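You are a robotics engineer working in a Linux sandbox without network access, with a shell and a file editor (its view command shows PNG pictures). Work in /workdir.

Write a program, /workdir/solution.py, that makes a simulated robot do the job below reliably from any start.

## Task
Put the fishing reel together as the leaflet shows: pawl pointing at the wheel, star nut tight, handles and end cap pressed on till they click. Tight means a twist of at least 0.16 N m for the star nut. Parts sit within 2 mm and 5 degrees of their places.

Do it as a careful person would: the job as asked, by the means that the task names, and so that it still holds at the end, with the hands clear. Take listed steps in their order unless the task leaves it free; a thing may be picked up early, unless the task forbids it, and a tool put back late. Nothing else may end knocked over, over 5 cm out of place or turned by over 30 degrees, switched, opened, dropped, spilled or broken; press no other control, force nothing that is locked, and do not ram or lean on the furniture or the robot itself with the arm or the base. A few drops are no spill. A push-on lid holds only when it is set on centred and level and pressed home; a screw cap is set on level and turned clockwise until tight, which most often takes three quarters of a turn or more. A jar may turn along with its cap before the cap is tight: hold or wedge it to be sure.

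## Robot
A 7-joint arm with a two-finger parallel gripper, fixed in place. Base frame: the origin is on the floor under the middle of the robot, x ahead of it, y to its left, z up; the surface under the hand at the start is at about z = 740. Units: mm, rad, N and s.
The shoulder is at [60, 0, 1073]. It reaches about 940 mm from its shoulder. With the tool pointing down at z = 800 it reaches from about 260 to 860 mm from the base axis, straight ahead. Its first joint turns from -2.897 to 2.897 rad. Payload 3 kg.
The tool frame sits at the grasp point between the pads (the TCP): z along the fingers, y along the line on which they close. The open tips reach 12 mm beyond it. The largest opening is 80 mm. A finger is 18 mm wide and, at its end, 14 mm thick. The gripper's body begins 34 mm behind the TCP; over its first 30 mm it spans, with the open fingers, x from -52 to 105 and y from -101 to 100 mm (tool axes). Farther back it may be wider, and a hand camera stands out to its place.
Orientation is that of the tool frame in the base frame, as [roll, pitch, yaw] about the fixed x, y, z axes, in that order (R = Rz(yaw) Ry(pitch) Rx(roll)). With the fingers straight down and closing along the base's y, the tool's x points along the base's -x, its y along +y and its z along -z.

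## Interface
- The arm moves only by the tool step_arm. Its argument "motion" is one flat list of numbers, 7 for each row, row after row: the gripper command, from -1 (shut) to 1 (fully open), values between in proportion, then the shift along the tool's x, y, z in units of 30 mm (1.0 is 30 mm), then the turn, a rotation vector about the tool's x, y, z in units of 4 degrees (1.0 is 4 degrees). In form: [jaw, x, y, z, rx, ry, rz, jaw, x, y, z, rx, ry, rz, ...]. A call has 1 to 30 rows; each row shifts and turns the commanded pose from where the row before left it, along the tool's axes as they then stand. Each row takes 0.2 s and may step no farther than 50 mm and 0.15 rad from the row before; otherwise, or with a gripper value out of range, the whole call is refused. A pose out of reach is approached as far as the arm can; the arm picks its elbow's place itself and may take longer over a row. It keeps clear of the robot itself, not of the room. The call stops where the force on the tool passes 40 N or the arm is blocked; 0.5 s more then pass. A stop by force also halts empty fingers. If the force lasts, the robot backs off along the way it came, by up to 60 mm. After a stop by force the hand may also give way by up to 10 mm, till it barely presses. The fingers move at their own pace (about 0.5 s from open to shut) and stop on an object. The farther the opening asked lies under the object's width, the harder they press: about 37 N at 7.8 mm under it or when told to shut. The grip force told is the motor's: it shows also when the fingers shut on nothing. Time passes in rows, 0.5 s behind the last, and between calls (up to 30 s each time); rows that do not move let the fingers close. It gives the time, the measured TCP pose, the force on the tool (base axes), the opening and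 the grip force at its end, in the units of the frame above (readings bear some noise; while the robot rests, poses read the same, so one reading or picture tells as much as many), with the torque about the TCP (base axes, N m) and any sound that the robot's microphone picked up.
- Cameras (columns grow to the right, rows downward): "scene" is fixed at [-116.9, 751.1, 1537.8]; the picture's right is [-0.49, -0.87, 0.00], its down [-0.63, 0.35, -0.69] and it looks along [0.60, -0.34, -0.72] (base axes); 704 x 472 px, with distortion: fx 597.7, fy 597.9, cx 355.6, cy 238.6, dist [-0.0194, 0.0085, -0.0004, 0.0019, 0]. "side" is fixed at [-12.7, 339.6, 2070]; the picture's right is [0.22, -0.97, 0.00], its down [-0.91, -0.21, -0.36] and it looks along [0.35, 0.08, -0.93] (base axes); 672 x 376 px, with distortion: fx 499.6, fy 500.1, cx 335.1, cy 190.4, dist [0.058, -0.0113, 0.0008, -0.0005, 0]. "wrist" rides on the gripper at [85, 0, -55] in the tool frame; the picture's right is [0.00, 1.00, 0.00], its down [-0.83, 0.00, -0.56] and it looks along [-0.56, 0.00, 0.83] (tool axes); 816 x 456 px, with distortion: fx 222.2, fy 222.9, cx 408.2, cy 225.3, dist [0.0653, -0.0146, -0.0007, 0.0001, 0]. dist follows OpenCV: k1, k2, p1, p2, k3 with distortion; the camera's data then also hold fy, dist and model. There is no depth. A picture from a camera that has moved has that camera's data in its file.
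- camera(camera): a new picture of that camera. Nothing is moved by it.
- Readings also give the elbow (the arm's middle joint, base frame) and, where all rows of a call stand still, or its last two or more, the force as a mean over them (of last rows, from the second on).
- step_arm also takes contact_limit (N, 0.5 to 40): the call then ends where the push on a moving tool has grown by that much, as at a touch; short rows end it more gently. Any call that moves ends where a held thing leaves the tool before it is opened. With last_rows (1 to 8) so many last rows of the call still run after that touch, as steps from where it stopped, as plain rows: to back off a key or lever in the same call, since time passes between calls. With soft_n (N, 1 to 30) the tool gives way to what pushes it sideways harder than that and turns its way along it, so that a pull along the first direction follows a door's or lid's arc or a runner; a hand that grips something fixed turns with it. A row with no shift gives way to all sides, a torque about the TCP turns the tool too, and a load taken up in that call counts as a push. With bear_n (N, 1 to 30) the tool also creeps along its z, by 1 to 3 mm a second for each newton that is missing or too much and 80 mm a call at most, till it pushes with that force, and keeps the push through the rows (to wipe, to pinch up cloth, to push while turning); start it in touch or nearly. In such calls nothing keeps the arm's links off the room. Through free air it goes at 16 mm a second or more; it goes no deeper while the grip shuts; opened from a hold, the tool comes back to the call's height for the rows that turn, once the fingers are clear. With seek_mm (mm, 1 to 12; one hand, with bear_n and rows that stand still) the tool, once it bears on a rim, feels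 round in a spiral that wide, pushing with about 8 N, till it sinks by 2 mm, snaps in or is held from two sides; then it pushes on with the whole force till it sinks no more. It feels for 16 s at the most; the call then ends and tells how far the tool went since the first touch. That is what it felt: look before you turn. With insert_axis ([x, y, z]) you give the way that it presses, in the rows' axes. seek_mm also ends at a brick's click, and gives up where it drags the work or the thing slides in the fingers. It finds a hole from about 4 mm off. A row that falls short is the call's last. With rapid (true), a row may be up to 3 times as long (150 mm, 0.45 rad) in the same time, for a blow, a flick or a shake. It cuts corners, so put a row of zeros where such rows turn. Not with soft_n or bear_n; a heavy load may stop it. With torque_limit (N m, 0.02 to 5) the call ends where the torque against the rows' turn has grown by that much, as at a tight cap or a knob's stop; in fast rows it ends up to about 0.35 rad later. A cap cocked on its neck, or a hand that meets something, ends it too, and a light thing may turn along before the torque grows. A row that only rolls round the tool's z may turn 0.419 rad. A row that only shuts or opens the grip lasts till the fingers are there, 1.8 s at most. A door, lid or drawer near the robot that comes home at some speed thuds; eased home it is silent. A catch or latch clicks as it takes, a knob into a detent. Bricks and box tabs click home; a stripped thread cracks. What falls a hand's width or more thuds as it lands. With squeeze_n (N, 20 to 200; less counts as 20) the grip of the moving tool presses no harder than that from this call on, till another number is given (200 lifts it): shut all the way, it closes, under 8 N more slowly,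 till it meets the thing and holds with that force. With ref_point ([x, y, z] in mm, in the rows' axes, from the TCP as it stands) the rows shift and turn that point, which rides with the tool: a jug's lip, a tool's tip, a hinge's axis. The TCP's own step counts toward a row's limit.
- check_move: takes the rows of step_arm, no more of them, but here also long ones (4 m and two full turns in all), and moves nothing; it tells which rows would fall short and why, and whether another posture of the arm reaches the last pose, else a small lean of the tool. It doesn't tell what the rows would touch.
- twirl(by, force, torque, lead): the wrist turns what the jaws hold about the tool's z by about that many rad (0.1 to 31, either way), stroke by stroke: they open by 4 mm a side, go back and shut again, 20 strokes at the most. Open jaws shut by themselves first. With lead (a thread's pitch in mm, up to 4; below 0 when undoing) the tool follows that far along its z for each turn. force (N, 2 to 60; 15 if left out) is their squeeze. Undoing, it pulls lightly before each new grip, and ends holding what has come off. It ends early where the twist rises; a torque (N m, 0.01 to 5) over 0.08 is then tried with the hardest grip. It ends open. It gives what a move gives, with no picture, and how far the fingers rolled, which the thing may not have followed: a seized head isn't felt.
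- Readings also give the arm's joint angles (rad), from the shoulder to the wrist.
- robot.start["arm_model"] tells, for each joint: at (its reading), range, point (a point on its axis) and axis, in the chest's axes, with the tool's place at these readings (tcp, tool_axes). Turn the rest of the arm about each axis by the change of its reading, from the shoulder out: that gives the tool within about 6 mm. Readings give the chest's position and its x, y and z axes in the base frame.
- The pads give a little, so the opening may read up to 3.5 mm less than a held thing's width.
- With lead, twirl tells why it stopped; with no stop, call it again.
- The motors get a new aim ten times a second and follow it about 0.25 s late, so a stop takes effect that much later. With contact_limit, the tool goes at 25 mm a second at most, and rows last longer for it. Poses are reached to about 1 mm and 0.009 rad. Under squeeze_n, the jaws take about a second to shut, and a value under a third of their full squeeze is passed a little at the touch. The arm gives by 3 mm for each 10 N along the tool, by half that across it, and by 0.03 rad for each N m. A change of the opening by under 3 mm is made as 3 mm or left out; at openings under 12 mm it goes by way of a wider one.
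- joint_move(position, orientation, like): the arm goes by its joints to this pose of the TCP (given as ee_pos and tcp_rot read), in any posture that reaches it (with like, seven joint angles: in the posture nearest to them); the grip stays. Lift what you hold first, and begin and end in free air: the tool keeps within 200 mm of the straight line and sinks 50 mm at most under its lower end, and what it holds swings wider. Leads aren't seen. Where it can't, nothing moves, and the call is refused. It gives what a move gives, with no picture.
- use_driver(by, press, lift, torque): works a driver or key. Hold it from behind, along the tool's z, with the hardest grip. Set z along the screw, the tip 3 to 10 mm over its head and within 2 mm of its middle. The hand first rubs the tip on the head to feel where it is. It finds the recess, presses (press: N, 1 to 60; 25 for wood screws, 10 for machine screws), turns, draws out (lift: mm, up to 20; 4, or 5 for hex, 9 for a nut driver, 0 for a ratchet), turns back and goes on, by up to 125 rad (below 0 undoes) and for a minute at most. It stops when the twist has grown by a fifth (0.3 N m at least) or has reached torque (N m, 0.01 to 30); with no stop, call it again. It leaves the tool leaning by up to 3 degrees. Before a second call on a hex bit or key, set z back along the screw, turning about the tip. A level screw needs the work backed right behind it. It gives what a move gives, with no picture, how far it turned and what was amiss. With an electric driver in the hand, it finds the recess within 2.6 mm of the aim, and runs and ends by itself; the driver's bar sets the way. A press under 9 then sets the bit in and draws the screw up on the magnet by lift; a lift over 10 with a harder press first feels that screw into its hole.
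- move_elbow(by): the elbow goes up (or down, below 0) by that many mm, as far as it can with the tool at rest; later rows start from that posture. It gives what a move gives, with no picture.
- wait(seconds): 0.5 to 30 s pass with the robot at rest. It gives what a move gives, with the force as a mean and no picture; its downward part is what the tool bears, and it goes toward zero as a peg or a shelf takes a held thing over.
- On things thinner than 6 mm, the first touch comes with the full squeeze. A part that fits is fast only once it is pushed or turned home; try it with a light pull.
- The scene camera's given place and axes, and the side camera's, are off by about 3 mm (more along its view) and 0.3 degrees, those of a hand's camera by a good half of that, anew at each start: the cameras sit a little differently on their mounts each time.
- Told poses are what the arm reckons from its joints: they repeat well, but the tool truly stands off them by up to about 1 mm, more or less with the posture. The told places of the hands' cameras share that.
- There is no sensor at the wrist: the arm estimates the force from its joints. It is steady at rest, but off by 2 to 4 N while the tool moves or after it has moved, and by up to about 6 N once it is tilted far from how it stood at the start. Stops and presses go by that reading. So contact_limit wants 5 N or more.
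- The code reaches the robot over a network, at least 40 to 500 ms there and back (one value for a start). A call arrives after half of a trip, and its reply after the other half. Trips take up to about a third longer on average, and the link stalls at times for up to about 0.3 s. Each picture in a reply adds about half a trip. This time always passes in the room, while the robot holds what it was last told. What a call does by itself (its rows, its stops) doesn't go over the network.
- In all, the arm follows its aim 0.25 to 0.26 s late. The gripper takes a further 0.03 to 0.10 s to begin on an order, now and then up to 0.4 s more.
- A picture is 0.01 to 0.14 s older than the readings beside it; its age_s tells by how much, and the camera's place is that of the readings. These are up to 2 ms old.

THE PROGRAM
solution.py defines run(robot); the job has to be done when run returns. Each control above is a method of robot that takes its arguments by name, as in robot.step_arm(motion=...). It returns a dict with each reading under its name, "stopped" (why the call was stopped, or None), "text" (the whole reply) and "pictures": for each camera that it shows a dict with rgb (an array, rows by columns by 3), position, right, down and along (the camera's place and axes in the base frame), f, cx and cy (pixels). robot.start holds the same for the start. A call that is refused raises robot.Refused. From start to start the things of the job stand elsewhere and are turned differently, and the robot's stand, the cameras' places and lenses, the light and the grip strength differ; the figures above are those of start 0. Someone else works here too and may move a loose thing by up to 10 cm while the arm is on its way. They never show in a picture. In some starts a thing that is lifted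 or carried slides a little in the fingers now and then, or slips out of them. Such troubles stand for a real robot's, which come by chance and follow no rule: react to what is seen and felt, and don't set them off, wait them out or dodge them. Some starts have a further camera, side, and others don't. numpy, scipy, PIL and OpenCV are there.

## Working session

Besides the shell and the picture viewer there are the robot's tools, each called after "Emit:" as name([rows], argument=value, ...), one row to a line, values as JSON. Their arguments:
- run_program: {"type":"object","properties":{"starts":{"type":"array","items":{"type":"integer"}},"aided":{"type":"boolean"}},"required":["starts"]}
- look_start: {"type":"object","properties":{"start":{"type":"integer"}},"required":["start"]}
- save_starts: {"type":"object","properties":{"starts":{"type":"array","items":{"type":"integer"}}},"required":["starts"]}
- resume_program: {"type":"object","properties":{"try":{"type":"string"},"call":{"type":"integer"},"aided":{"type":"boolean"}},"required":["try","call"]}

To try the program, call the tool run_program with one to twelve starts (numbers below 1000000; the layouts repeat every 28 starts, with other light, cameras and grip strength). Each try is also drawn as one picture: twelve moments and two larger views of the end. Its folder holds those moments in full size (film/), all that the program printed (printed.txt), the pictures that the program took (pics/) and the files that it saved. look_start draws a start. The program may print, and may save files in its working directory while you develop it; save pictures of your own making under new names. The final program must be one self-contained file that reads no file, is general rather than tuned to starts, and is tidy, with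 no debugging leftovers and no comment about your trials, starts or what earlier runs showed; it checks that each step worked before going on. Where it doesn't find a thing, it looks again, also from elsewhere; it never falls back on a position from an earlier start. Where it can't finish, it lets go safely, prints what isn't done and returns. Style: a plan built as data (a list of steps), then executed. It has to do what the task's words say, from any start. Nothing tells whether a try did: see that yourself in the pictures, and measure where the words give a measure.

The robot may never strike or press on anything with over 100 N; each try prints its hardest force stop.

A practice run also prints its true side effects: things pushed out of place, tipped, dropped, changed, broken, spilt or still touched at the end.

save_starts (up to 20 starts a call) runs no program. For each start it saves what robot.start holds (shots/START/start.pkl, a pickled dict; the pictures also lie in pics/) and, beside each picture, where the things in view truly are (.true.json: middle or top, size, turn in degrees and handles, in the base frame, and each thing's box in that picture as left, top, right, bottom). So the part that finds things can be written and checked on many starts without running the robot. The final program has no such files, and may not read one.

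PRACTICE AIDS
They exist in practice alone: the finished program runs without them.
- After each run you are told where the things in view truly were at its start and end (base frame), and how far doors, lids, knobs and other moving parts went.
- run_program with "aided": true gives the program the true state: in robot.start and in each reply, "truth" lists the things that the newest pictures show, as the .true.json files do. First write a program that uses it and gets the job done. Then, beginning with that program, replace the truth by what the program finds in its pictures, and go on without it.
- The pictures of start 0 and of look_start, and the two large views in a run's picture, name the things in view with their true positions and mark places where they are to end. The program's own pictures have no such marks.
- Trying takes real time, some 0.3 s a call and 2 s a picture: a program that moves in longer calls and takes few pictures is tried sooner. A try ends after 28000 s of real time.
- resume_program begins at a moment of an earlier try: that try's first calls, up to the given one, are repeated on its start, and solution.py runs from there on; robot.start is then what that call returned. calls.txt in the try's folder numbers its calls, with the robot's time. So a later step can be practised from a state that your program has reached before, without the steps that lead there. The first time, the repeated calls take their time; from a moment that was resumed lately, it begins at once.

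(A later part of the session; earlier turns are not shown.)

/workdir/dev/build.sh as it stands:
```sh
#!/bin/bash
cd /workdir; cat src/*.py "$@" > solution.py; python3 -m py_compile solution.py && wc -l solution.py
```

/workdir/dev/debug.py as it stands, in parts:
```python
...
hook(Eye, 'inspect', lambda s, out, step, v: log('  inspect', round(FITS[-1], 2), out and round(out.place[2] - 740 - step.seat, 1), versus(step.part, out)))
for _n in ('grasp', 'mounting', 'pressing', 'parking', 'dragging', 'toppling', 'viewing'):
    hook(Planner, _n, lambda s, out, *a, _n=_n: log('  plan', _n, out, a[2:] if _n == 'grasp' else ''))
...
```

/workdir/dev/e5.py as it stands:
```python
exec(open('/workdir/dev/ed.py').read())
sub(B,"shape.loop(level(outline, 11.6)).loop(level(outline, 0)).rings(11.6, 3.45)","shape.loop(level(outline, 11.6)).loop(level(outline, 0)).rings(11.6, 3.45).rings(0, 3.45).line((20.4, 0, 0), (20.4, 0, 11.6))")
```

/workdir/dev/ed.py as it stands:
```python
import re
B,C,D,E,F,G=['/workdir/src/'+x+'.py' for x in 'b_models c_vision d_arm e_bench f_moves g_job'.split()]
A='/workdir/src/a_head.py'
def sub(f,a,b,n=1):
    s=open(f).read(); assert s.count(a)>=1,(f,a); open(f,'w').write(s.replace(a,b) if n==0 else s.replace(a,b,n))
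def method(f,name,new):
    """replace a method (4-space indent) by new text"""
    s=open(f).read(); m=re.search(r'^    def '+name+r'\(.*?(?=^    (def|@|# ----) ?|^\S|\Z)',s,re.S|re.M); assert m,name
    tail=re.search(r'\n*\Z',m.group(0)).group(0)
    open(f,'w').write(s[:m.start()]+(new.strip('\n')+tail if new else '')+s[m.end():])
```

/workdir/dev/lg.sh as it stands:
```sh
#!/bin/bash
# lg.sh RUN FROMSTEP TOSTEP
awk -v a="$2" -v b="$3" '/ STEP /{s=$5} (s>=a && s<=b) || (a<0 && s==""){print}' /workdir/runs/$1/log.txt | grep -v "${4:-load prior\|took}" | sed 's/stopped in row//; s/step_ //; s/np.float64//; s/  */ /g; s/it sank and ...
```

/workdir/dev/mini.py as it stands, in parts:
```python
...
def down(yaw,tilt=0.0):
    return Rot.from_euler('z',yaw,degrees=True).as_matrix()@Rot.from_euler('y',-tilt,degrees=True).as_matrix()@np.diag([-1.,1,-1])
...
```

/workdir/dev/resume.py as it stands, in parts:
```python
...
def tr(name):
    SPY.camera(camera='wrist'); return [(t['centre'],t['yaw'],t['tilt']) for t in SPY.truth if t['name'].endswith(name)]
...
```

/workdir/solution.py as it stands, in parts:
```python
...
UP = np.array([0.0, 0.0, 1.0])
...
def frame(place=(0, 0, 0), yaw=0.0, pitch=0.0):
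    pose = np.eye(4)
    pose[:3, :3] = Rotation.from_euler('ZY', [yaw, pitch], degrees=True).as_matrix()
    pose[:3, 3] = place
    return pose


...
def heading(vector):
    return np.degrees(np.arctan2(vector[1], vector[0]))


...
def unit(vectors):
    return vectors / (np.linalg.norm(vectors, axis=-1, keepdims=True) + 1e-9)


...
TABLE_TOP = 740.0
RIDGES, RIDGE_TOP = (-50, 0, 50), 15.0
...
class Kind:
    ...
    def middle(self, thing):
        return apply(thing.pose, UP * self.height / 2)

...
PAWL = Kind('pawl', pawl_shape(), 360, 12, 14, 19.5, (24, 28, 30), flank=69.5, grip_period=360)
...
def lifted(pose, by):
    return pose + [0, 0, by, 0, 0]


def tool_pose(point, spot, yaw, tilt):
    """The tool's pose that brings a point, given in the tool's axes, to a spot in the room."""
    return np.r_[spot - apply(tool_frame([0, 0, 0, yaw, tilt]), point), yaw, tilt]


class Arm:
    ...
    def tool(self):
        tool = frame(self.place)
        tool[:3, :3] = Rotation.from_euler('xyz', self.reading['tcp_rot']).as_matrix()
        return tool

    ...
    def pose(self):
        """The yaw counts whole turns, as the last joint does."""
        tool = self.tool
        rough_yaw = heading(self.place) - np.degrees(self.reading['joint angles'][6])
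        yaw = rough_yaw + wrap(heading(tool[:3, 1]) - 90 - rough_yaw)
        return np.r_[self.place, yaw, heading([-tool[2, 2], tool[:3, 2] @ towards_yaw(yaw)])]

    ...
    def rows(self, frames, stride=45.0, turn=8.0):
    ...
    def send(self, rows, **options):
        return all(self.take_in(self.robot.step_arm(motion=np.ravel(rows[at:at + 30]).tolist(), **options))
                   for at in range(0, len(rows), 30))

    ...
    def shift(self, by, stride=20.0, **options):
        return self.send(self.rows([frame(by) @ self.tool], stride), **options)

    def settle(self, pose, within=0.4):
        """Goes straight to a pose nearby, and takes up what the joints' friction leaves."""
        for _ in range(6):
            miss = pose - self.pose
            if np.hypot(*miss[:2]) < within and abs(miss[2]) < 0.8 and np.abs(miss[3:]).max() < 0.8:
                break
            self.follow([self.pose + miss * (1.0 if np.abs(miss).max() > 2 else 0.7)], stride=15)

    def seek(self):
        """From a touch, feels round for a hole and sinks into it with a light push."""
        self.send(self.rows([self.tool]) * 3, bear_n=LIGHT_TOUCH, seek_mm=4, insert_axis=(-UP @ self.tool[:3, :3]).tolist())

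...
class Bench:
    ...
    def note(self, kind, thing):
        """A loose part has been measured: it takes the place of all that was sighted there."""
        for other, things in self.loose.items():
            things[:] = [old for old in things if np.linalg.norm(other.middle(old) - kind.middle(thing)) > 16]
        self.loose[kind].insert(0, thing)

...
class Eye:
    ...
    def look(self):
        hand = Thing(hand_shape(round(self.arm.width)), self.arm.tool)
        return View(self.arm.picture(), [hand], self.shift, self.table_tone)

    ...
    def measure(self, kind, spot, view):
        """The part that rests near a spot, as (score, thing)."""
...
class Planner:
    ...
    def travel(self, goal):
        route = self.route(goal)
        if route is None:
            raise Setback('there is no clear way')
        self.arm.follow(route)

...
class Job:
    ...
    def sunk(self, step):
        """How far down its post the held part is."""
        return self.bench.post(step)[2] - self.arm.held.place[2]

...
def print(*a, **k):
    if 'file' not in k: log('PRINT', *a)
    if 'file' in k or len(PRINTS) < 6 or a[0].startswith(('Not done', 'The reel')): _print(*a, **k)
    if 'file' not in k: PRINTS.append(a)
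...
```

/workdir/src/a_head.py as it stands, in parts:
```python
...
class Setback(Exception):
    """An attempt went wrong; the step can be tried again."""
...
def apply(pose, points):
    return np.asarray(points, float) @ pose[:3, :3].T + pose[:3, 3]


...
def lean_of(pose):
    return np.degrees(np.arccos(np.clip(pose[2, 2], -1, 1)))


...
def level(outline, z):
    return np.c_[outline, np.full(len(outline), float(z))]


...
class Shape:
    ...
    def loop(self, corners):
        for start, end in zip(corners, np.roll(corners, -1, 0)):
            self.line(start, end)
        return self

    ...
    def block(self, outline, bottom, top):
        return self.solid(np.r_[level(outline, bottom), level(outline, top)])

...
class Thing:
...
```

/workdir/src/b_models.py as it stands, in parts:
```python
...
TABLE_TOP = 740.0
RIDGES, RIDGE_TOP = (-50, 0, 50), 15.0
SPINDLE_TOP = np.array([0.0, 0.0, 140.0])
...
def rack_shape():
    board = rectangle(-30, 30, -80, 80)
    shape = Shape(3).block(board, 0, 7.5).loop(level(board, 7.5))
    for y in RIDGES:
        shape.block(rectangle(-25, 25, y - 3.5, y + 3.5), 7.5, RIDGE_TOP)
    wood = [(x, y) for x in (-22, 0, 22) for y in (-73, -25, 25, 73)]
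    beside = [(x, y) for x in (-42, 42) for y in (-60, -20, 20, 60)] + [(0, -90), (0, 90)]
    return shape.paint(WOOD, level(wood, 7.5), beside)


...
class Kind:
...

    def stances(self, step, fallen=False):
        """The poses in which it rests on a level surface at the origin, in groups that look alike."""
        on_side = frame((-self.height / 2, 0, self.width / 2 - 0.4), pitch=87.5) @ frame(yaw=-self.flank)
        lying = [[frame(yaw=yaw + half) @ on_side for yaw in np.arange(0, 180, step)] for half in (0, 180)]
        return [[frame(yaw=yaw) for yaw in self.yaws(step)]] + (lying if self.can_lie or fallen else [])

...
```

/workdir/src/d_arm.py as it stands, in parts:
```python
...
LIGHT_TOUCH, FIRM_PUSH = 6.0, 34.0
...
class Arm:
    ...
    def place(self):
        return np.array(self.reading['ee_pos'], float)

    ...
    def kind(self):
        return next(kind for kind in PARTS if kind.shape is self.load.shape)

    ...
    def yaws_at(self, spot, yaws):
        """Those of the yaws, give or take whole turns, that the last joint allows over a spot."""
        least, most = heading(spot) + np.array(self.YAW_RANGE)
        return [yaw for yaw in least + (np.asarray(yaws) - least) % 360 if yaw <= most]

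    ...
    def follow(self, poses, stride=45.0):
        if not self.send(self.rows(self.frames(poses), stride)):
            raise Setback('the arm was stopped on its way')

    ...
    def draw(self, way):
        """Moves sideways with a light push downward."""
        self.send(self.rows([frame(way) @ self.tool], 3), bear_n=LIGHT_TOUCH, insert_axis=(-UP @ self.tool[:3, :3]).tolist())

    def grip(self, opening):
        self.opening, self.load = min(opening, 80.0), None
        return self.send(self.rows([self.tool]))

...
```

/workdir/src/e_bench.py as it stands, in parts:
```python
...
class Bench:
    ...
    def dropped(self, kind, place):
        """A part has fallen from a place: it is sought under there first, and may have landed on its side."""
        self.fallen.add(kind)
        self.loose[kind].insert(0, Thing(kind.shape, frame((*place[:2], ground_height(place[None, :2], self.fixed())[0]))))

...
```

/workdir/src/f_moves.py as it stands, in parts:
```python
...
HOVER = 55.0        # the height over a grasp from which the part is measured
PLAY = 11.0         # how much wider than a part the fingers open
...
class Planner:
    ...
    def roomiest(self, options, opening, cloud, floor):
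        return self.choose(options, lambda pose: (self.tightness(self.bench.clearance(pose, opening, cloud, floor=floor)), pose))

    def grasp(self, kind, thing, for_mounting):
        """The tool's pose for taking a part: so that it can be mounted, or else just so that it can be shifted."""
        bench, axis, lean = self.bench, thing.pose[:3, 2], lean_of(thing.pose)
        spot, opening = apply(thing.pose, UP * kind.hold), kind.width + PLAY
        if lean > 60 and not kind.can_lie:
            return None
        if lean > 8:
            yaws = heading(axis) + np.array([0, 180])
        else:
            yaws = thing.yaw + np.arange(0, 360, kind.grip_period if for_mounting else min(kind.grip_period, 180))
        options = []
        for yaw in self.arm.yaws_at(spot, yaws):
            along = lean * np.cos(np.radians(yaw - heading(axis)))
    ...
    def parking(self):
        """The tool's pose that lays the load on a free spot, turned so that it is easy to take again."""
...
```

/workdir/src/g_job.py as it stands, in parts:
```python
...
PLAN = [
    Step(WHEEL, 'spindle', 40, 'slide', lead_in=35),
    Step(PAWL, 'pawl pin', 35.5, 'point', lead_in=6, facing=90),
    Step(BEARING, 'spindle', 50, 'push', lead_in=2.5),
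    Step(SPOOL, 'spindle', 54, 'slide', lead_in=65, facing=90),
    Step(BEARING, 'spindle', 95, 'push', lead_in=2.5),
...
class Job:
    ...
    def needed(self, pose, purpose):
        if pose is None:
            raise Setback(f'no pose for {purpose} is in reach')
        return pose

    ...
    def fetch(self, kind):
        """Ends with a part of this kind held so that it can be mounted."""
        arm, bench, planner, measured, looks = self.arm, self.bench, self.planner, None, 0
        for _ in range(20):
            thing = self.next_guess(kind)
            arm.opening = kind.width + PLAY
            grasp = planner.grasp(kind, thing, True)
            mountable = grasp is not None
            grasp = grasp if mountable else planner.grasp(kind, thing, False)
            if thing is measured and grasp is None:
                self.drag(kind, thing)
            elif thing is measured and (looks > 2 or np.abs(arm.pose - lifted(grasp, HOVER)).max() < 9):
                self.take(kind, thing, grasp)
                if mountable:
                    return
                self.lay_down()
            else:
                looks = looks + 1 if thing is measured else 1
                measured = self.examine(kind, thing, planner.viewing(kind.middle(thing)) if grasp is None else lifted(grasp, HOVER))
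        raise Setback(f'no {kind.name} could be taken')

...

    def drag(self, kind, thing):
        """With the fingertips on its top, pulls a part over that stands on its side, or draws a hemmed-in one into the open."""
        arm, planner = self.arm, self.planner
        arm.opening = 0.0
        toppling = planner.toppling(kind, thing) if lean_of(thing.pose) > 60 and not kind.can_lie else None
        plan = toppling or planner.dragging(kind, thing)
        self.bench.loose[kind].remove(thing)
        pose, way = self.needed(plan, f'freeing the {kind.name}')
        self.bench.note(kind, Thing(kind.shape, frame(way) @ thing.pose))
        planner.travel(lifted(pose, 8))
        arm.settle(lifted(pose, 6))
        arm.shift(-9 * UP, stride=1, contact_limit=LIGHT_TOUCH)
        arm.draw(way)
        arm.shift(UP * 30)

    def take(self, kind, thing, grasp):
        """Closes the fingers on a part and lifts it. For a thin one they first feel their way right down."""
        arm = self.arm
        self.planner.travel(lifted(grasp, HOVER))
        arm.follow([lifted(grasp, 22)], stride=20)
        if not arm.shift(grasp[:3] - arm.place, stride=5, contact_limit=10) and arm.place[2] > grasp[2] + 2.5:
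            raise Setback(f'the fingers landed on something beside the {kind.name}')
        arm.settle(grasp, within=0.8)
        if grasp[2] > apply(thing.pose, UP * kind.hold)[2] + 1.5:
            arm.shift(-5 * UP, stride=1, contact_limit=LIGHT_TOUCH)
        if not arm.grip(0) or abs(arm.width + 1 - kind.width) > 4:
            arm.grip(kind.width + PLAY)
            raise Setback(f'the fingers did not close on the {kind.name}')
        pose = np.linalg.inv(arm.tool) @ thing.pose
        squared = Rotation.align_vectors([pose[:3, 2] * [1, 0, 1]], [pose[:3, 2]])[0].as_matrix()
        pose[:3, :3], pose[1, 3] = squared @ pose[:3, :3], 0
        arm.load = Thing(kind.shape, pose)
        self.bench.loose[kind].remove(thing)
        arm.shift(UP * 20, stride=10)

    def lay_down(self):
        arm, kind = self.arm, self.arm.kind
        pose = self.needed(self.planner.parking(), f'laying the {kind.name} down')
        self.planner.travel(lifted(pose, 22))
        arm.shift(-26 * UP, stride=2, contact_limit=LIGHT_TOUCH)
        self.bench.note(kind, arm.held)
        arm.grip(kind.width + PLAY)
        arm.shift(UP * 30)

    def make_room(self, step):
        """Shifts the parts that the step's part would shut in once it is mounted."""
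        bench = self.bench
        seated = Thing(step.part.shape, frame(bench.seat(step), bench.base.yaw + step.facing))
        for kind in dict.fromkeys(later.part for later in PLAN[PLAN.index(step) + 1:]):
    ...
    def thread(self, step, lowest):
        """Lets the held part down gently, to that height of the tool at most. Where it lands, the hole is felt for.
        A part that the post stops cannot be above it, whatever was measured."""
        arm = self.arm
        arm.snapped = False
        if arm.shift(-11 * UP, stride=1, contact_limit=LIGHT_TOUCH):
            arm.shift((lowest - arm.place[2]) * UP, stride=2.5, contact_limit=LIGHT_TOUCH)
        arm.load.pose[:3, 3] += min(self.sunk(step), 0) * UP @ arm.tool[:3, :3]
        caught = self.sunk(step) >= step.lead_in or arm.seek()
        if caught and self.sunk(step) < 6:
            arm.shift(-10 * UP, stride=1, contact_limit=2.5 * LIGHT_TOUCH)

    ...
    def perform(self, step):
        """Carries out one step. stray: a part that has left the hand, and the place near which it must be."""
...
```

```bash
cd /workdir && python3 - <<'EOF'
exec(open('dev/ed.py').read())
sub(G,"""min(self.sunk(step), 0) * UP @ arm.tool[:3, :3]
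        caught = self.sunk(step) >= step.lead_in or arm.seek()
        if caught and self.sunk(step) < 6:""","""np.clip(self.sunk(step), -2.5, 0) * UP @ arm.tool[:3, :3]
        caught = self.sunk(step) < step.lead_in and arm.seek()
        if (caught or self.sunk(step) > 1.8) and self.sunk(step) < 6:""")
EOF
cat > dev/x3.py <<'EOF'
def experiment(j):
    arm,b,pl=j.arm,j.bench,j.planner; b.loose[PAWL]=[]; b.fallen={PAWL}; arm.opening=0; side=np.array([-.9,-.4,0])
    t=tr('pawl')[0]; spot=np.array(t[0]); pl.travel(np.r_[spot+UP*60,heading(-side)+80,0])
    th=j.eye.measure(PAWL,spot,j.eye.look())[1]; b.note(PAWL,th); s=unit(th.pose[:3,2]*[1,1,0]); side=s*np.sign(s@side); mid=PAWL.middle(th); yaw=heading(-side)
    p=tool_pose([-9,0,12],np.r_[(mid+side*0)[:2],754.3],yaw,-10)
    print(t,mid,side,p)
    pl.travel(lifted(p,8)); arm.settle(lifted(p,5)); arm.shift(-9*UP,stride=1,contact_limit=6); print(arm.place-p[:3],arm.force,tr('pawl'))
    arm.shift(-1.5*UP); print(arm.place-p[:3],arm.force,tr('pawl'))
    for k in range(4):
        arm.shift(side*3.5,stride=1); print(arm.place-p[:3],arm.force,tr('pawl'))
    arm.shift(UP*30); tr('pawl')
EOF
python3 dev/resume.py 025_start44 18 dev/x3.py; sed -i 's/len(PRINTS) < 6/len(PRINTS) < 9/' solution.py
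```

```text
call 77
```

Emit:
resume_program(try="025_start44", call=77, aided=true)

```text
start 44: the program ran to its end; ended at 190 s after 24 calls; force stops 0; side effects: none; picture: runs/031_start44/film.png
truly, at the start (base frame, mm): toothed click wheel middle [392.0, 452.0, 745.0], turned 148.0 degrees; ball bearing middle [429.0, 688.0, 758.0], turned -46.0 degrees; wooden spool middle [781.0, 274.0, 763.0], turned 63.0 degrees; ball bearing middle [495.0, 622.0, 759.0], turned -45.0 degrees; leather drag washer middle [463.0, 660.0, 757.0], turned -46.0 degrees; black drag collar middle [385.0, 598.0, 744.0], turned -163.0 degrees; red pawl middle [475.0, 425.0, 746.0], turned 114.0 degrees; star nut middle [295.0, 429.0, 746.0], turned 59.0 degrees; brass end cap middle [646.0, 240.0, 749.0], turned -43.0 degrees; cream handle middle [666.0, 180.0, 751.0], turned -59.0 degrees; cream handle middle [547.0, 152.0, 751.0], turned 107.0 degrees
truly, at the end (base frame, mm): toothed click wheel middle [587.0, 474.0, 785.0], turned 128.0 degrees; ball bearing middle [429.0, 688.0, 758.0], turned -46.0 degrees; wooden spool middle [781.0, 274.0, 763.0], turned 63.0 degrees; ball bearing middle [495.0, 622.0, 759.0], turned -45.0 degrees; leather drag washer middle [463.0, 660.0, 757.0], turned -46.0 degrees; black drag collar middle [385.0, 598.0, 744.0], turned -163.0 degrees; red pawl middle [517.0, 376.0, 745.0], turned -65.0 degrees; star nut middle [295.0, 429.0, 746.0], turned 59.0 degrees; brass end cap middle [646.0, 240.0, 749.0], turned -43.0 degrees; cream handle middle [666.0, 180.0, 751.0], turned -59.0 degrees; cream handle middle [547.0, 152.0, 751.0], turned 107.0 degrees; reel leaflet middle [720.0, 662.0, 873.0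], turned -52.0 degrees
([517.0, 376.0, 745.0], -62.0, 90) [519.5 368.6 747.4] [-0.9 -0.4  0. ] [513.4 365.7 767.7  25.3 -10. ]
[-0.4  0.6 -0.4] [1.3 0.9 1.6] [([517.0, 376.0, 745.0], -62.0, 90)]
[-0.4  0.6 -0.5] [-0.1  0.   5.5] [([517.0, 376.0, 745.0], -62.0, 90)]
[-2.1 -0.7 -0.1] [3.1 1.  3.4] [([516.0, 376.0, 745.0], -65.0, 82)]
[-5.5 -2.   0. ] [2.5 0.3 2.1] [([515.0, 375.0, 747.0], -71.0, 66)]
[-10.   -4.   -2.2] [ 0.9  0.8 -0.7] [([517.0, 376.0, 745.0], -65.0, 90)]
[-13.1  -5.2  -1.5] [ 2.3  1.7 -1.1] [([517.0, 376.0, 745.0], -65.0, 90)]
clock 188.9 real 22 cpu 1
```

```bash
cd /workdir && cat > dev/x3.py <<'EOF'
def experiment(j):
    arm,b,pl=j.arm,j.bench,j.planner; b.loose[PAWL]=[]; b.fallen={PAWL}; arm.opening=0; side=np.array([-.9,-.4,0])
    for over,tilt,pre,path in TRIALS:
        t=tr('pawl')[0]
        if t[2]<20 or t[2]>160: break
        spot=np.array(t[0]); pl.travel(np.r_[spot+UP*60,heading(-side)+80,0])
        th=j.eye.measure(PAWL,spot,j.eye.look())[1]; b.note(PAWL,th); s=unit(th.pose[:3,2]*[1,1,0]); side=s*np.sign(s@side); mid=PAWL.middle(th); yaw=heading(-side)
        p=tool_pose([-9,0,12],np.r_[(mid+side*(5.8-over))[:2],754.3],yaw,-tilt)
        pl.travel(lifted(p,8)); arm.settle(lifted(p,5)); arm.shift(-9*UP,stride=1,contact_limit=6); z=arm.place-p[:3]; T=arm.tool
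        arm.send(arm.rows([frame(side*x+UP*(y-pre))@T for x,y in path],1.5)); z2=arm.place-p[:3]; f=arm.force; t2=tr('pawl')
        arm.shift(side*10+UP*3); arm.shift(UP*30); print(over,tilt,pre,t,'touch',z,'drawn',z2,f,t2,tr('pawl'))
P=[(0,0),(8,0),(17,-3.5)]
TRIALS=[(5.8,10,2.5,P),(5.8,10,4,P),(4,10,3,P),(7.5,10,3,P),(5.8,25,3,P)]
EOF
python3 dev/resume.py 025_start44 18 dev/x3.py; sed -i 's/len(PRINTS) < 6/len(PRINTS) < 9/' solution.py
```

```text
call 77
```

Emit:
resume_program(try="025_start44", call=77, aided=true)

```text
start 44: the program ran to its end; ended at 280 s after 69 calls; force stops 0; side effects: none; picture: runs/032_start44/film.png
truly, at the start (base frame, mm): toothed click wheel middle [392.0, 452.0, 745.0], turned 148.0 degrees; ball bearing middle [429.0, 688.0, 758.0], turned -46.0 degrees; wooden spool middle [781.0, 274.0, 763.0], turned 63.0 degrees; ball bearing middle [495.0, 622.0, 759.0], turned -45.0 degrees; leather drag washer middle [463.0, 660.0, 757.0], turned -46.0 degrees; black drag collar middle [385.0, 598.0, 744.0], turned -163.0 degrees; red pawl middle [475.0, 425.0, 746.0], turned 114.0 degrees; star nut middle [295.0, 429.0, 746.0], turned 59.0 degrees; brass end cap middle [646.0, 240.0, 749.0], turned -43.0 degrees; cream handle middle [666.0, 180.0, 751.0], turned -59.0 degrees; cream handle middle [547.0, 152.0, 751.0], turned 107.0 degrees
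truly, at the end (base frame, mm): toothed click wheel middle [587.0, 474.0, 785.0], turned 128.0 degrees; ball bearing middle [429.0, 688.0, 758.0], turned -46.0 degrees; wooden spool middle [781.0, 274.0, 763.0], turned 63.0 degrees; ball bearing middle [495.0, 622.0, 759.0], turned -45.0 degrees; leather drag washer middle [463.0, 660.0, 757.0], turned -46.0 degrees; black drag collar middle [385.0, 598.0, 744.0], turned -163.0 degrees; red pawl middle [511.0, 376.0, 745.0], turned -79.0 degrees; star nut middle [295.0, 429.0, 746.0], turned 59.0 degrees; brass end cap middle [646.0, 240.0, 749.0], turned -43.0 degrees; cream handle middle [666.0, 180.0, 751.0], turned -59.0 degrees; cream handle middle [547.0, 152.0, 751.0], turned 107.0 degrees; reel leaflet middle [720.0, 662.0, 873.0], turned -52.0 degrees
5.8 10 2.5 ([517.0, 376.0, 745.0], -62.0, 90) touch [ 0.  -0.1 -0.5] drawn [-15.1  -7.3  -7. ] [ 0.9  1.3 -1.8] [([519.0, 378.0, 745.0], -66.0, 90)] [([519.0, 378.0, 745.0], -66.0, 90)]
5.8 10 4 ([519.0, 378.0, 745.0], -66.0, 90) touch [ 0.2 -0.2 -0.5] drawn [-15.4  -6.1  -8.2] [-0.4  0.9 -1.9] [([524.0, 380.0, 745.0], -70.0, 90)] [([524.0, 380.0, 745.0], -70.0, 90)]
4 10 3 ([524.0, 380.0, 745.0], -70.0, 90) touch [ 0.1  0.6 -0.5] drawn [-16.1  -4.6  -6.8] [ 1.8  1.7 -1.6] [([526.0, 381.0, 745.0], -74.0, 90)] [([526.0, 381.0, 745.0], -74.0, 90)]
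7.5 10 3 ([526.0, 381.0, 745.0], -74.0, 90) touch [ 0.8  0.1 -0.3] drawn [-11.5  -3.9  -1. ] [5.2 1.8 9.4] [([514.0, 376.0, 745.0], -74.0, 90)] [([510.0, 375.0, 745.0], -77.0, 90)]
5.8 25 3 ([510.0, 375.0, 745.0], -77.0, 90) touch [-0.1  0.2 -0.5] drawn [-16.6  -2.6  -7.3] [ 0.8  0.6 -0.3] [([511.0, 376.0, 745.0], -79.0, 90)] [([511.0, 376.0, 745.0], -79.0, 90)]
clock 279.7 real 70 cpu 4
```

```bash
cd /workdir && python3 - <<'EOF'
exec(open('dev/ed.py').read())
method(F,'toppling','''
    def tipping(self, kind, thing):
        """The tool's poses for taking a part that stands on its side by its faces, and for setting it on the rack's edge
        so far out that it tips flat."""
        arm, bench, cloud = self.arm, self.bench, self.bench.cloud(thing)
        heights = apply(thing.pose, kind.shape.skin)[:, 2]
        spot = np.r_[kind.middle(thing)[:2], heights.max() + 6]
        options = [(abs(tilt) / 10, np.r_[spot, yaw, tilt]) for tilt in (0, -20, 20)
                   for yaw in arm.yaws_at(spot, heading(thing.pose[:3, 2]) + np.array([90, 270]))]
        grasp = self.roomiest(options, kind.height + PLAY, cloud, heights.min() + 2)
        if grasp is None:
            return None
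        edges = [(x, y, RACK_TOP + spot[2] - heights.min()) for x in (-32.5, 32.5) for y in (-68, -25, 25, 68)]
        options = [(0, np.r_[edge, yaw, grasp[4]]) for edge in apply(bench.rack.pose, edges)
                   for yaw in arm.yaws_at(edge, bench.rack.yaw + np.array([90, 270]))]
        brink = self.roomiest(options, kind.height + 2 * PLAY, cloud, TABLE_TOP + RACK_TOP + 1)
        return None if brink is None else (grasp, brink)
''')
sub(B,"RIDGES, RIDGE_TOP = (-50, 0, 50), 15.0","RIDGES, RACK_TOP, RIDGE_TOP = (-50, 0, 50), 7.5, 15.0")
sub(B,"block(board, 0, 7.5).loop(level(board, 7.5))","block(board, 0, RACK_TOP).loop(level(board, RACK_TOP))")
sub(B,"y + 3.5), 7.5, RIDGE_TOP)","y + 3.5), RACK_TOP, RIDGE_TOP)")
sub(B,"level(wood, 7.5), beside)","level(wood, RACK_TOP), beside)")
sub(G,"""            if thing is measured and grasp is None:
                self.drag(kind, thing)
""","""            if thing is measured and grasp is None:
                tipping = kind.is_on_edge(thing) and planner.tipping(kind, thing)
                self.tip_over(kind, thing, *tipping) if tipping else self.drag(kind, thing)
""")
sub(B,"""    def stances(self, step""","""    def is_on_edge(self, thing):
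        return lean_of(thing.pose) > 60 and not self.can_lie

    def stances(self, step""")
sub(F,"if lean > 60 and not kind.can_lie:","if kind.is_on_edge(thing):")
method(G,'drag','''
    def drag(self, kind, thing):
        """Draws a hemmed-in part into the open, with the fingertips on its top."""
        arm, planner = self.arm, self.planner
        arm.opening = 0.0
        dragging = planner.dragging(kind, thing)
        if dragging is None:
            self.bench.loose[kind].remove(thing)
        pose, way = self.needed(dragging, f'freeing the {kind.name}')
        planner.travel(lifted(pose, 8))
        arm.settle(lifted(pose, 6))
        arm.shift(-9 * UP, stride=1, contact_limit=LIGHT_TOUCH)
        arm.draw(way)
        arm.shift(UP * 30)
        self.bench.loose[kind][0] = Thing(kind.shape, frame(way) @ thing.pose)

    def tip_over(self, kind, thing, grasp, brink):
        """Lets a part that stands on its side tip flat off the rack's edge."""
        self.take(kind, thing, grasp)
        self.set_down(brink, kind.height + 2 * PLAY)
''')
method(G,'take','''
    def take(self, kind, thing, grasp):
        """Closes the fingers on a part and lifts it. For a thin one they first feel their way right down."""
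        arm, on_edge = self.arm, kind.is_on_edge(thing)
        width = kind.height if on_edge else kind.width
        arm.opening = width + PLAY
        self.planner.travel(lifted(grasp, HOVER))
        arm.follow([lifted(grasp, 22)], stride=20)
        if not arm.shift(grasp[:3] - arm.place, stride=5, contact_limit=10) and arm.place[2] > grasp[2] + 2.5:
            raise Setback(f'the fingers landed on something beside the {kind.name}')
        arm.settle(grasp, within=0.8)
        if grasp[2] > apply(thing.pose, UP * kind.hold)[2] + 1.5 and not on_edge:
            arm.shift(-5 * UP, stride=1, contact_limit=LIGHT_TOUCH)
        if not arm.grip(0) or abs(arm.width + 1 - width) > 4:
            arm.grip(width + PLAY)
            raise Setback(f'the fingers did not close on the {kind.name}')
        pose = np.linalg.inv(arm.tool) @ thing.pose
        if not on_edge:
            squared = Rotation.align_vectors([pose[:3, 2] * [1, 0, 1]], [pose[:3, 2]])[0].as_matrix()
            pose[:3, :3], pose[1, 3] = squared @ pose[:3, :3], 0
        arm.load = Thing(kind.shape, pose)
        self.bench.loose[kind].remove(thing)
        arm.shift(UP * 20, stride=10)
''')
method(G,'lay_down','''
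    def lay_down(self):
        self.set_down(self.needed(self.planner.parking(), f'laying the {self.arm.kind.name} down'), self.arm.kind.width + PLAY)

    def set_down(self, pose, opening):
        arm = self.arm
        self.planner.travel(lifted(pose, 22))
        arm.settle(lifted(pose, 22), within=0.6)
        arm.shift(-26 * UP, stride=2, contact_limit=LIGHT_TOUCH)
        self.bench.note(arm.kind, arm.held)
        arm.grip(opening)
        arm.shift(UP * 30)
''')
EOF
sed -i "s/'toppling'/'tipping'/" dev/debug.py
cat > dev/x3.py <<'EOF'
def experiment(j):
    arm,b,pl=j.arm,j.bench,j.planner; b.loose[PAWL]=[]; b.dropped(PAWL,np.array([519,371,800.]))
    j.perform(PLAN[1]); print(tr('pawl'))
EOF
python3 dev/resume.py 025_start44 18 dev/x3.py
```

```text
call 77
```

Emit:
resume_program(try="025_start44", call=77, aided=true)

```text
start 44: the program ran to its end; ended at 259 s after 61 calls; force stops 0; side effects: none; picture: runs/033_start44/film.png
truly, at the start (base frame, mm): toothed click wheel middle [392.0, 452.0, 745.0], turned 148.0 degrees; ball bearing middle [429.0, 688.0, 758.0], turned -46.0 degrees; wooden spool middle [781.0, 274.0, 763.0], turned 63.0 degrees; ball bearing middle [495.0, 622.0, 759.0], turned -45.0 degrees; leather drag washer middle [463.0, 660.0, 757.0], turned -46.0 degrees; black drag collar middle [385.0, 598.0, 744.0], turned -163.0 degrees; red pawl middle [475.0, 425.0, 746.0], turned 114.0 degrees; star nut middle [295.0, 429.0, 746.0], turned 59.0 degrees; brass end cap middle [646.0, 240.0, 749.0], turned -43.0 degrees; cream handle middle [666.0, 180.0, 751.0], turned -59.0 degrees; cream handle middle [547.0, 152.0, 751.0], turned 107.0 degrees
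truly, at the end (base frame, mm): toothed click wheel middle [587.0, 474.0, 785.0], turned 128.0 degrees; ball bearing middle [429.0, 688.0, 758.0], turned -46.0 degrees; wooden spool middle [781.0, 274.0, 763.0], turned 63.0 degrees; ball bearing middle [495.0, 622.0, 759.0], turned -45.0 degrees; leather drag washer middle [463.0, 660.0, 757.0], turned -46.0 degrees; black drag collar middle [359.0, 649.0, 744.0], turned -162.0 degrees; red pawl middle [611.0, 449.0, 782.0], turned -44.0 degrees; star nut middle [295.0, 429.0, 746.0], turned 59.0 degrees; brass end cap middle [646.0, 240.0, 749.0], turned -43.0 degrees; cream handle middle [666.0, 180.0, 751.0], turned -59.0 degrees; cream handle middle [547.0, 152.0, 751.0], turned 107.0 degrees; reel leaflet middle [720.0, 662.0, 873.0], turned -52.0 degrees
[([611.0, 449.0, 782.0], -44.0, 0)]
clock 256.9 real 68 cpu 7
```

```bash
cd /workdir && W=170 dev/lg.sh 033_start44 1 1 "load prior\|base" | head -60
```

```text
 0 p0 0s STEP 1 pawl on the pawl pin
 1 p0 0s plan grasp [519. 371. 759.5 0. 28. ] (True,)
 3 p1 164s measure pawl 0.37 [515.3 375.8 746. ] lean 0 ERR [-1.7 -0.2 1. ] tilt 90 dyaw 16.4 yaw 73
 3 p1 164s measure pawl 0.39 [515.2 375.9 746. ] lean 0 ERR [-1.8 -0.1 1. ] tilt 90 dyaw 16.4 yaw 73
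 3 p1 164s plan grasp None (True,)
 4 p1 164s plan grasp [519.8 371.2 759.5 -45.6 -0. ] (False,)
 6 p2 170s measure pawl 0.58 [521.6 369.9 745.1] lean 87 ERR [ 4.6 -6.1 0.1] tilt 90 dyaw -85
 6 p2 170s plan grasp None (True,)
 6 p2 170s plan grasp None (False,)
 8 p2 170s plan tipping (array([518.2, 375. , 760.8, -57.1, 0. ]), array([455.1, 613.9, 768.3, -45.4, 0. ])) 
 13 p2 180s took w 11.5
 17 p2 190s [455.8 613.8 768.3] F [-0.1 -0.2 4. ] w 11.5 14: TOUCH 
 17 p2 190s release [-164.2 166.7 -30.2]
 19 p2 192s plan grasp None (True,)
 19 p2 192s plan grasp None (False,)
 20 p2 192s plan viewing [456.1 614.1 800.5 30. 0. ] 
 22 p3 197s measure pawl 0.77 [443.7 606.3 746. ] lean 0 ERR [-0.3 -0.7 0. ] tilt 0 dyaw -0.8 yaw 67
 22 p3 197s plan grasp None (True,)
 23 p3 197s plan grasp [446.1 600.2 761. 111.2 0. ] (False,)
 25 p4 203s measure pawl 0.86 [444.1 605.8 746. ] lean 0 ERR [ 0.1 -1.2 0. ] tilt 0 dyaw -0.5 yaw 67
 25 p4 203s plan grasp None (True,)
 26 p4 203s plan grasp [446.5 599.7 761. 111.5 0. ] (False,)
 32 p4 214s took w 13.2
 33 p4 214s plan parking [275. 575. 760.2 60. -0. ] 
 36 p4 223s [274.8 574.9 760. ] F [2.1 1.1 0. ] w 13.2 14: TOUCH 
 36 p4 223s release [-341.2 131.6 -45.7]
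 39 p4 225s plan grasp [274.8 574.8 759.3 59.7 28.1] (True,)
 41 p5 228s measure pawl 0.6 [278.5 580.4 746. ] lean 0 ERR [-0.5 -1.6 0. ] tilt 0 dyaw -0.3 yaw 14
 42 p5 228s plan grasp [275.1 574.9 759.5 58.7 28. ] (True,)
 47 p5 237s took w 13.2
 48 p5 237s plan mounting [615.8 443.4 794.5 134.8 28.1] 
 50 p6 244s load [0.57, 0.55] [ 8.9 0.3 16. ] [610.9 448.3 815.6] lean 1 ERR [ 0.9 -1.7 0.6] tilt 0 dyaw -0.3 yaw 91
 57 p7 253s load [0.66, 0.68] [ 9. 0.3 15.9] [612.4 448.1 782.5] lean 0 ERR [ 1.4 -1.9 0.5] tilt 0 dyaw -0.1 yaw 91
 57 p7 253s release [ 0.8 0.4 -9. ]
 60 p8 257s inspect 0.73 0.5 [612.2 448.3 782. ] lean 1 ERR [ 1.2 -0.7 -0. ] tilt 0 dyaw 0.6 yaw 91
 61 p9 257s PRINT [([611.0, 449.0, 782.0], -44.0, 0)]
```

```bash
cd /workdir && dev/build.sh dev/debug.py
```

```text
1761 solution.py
```

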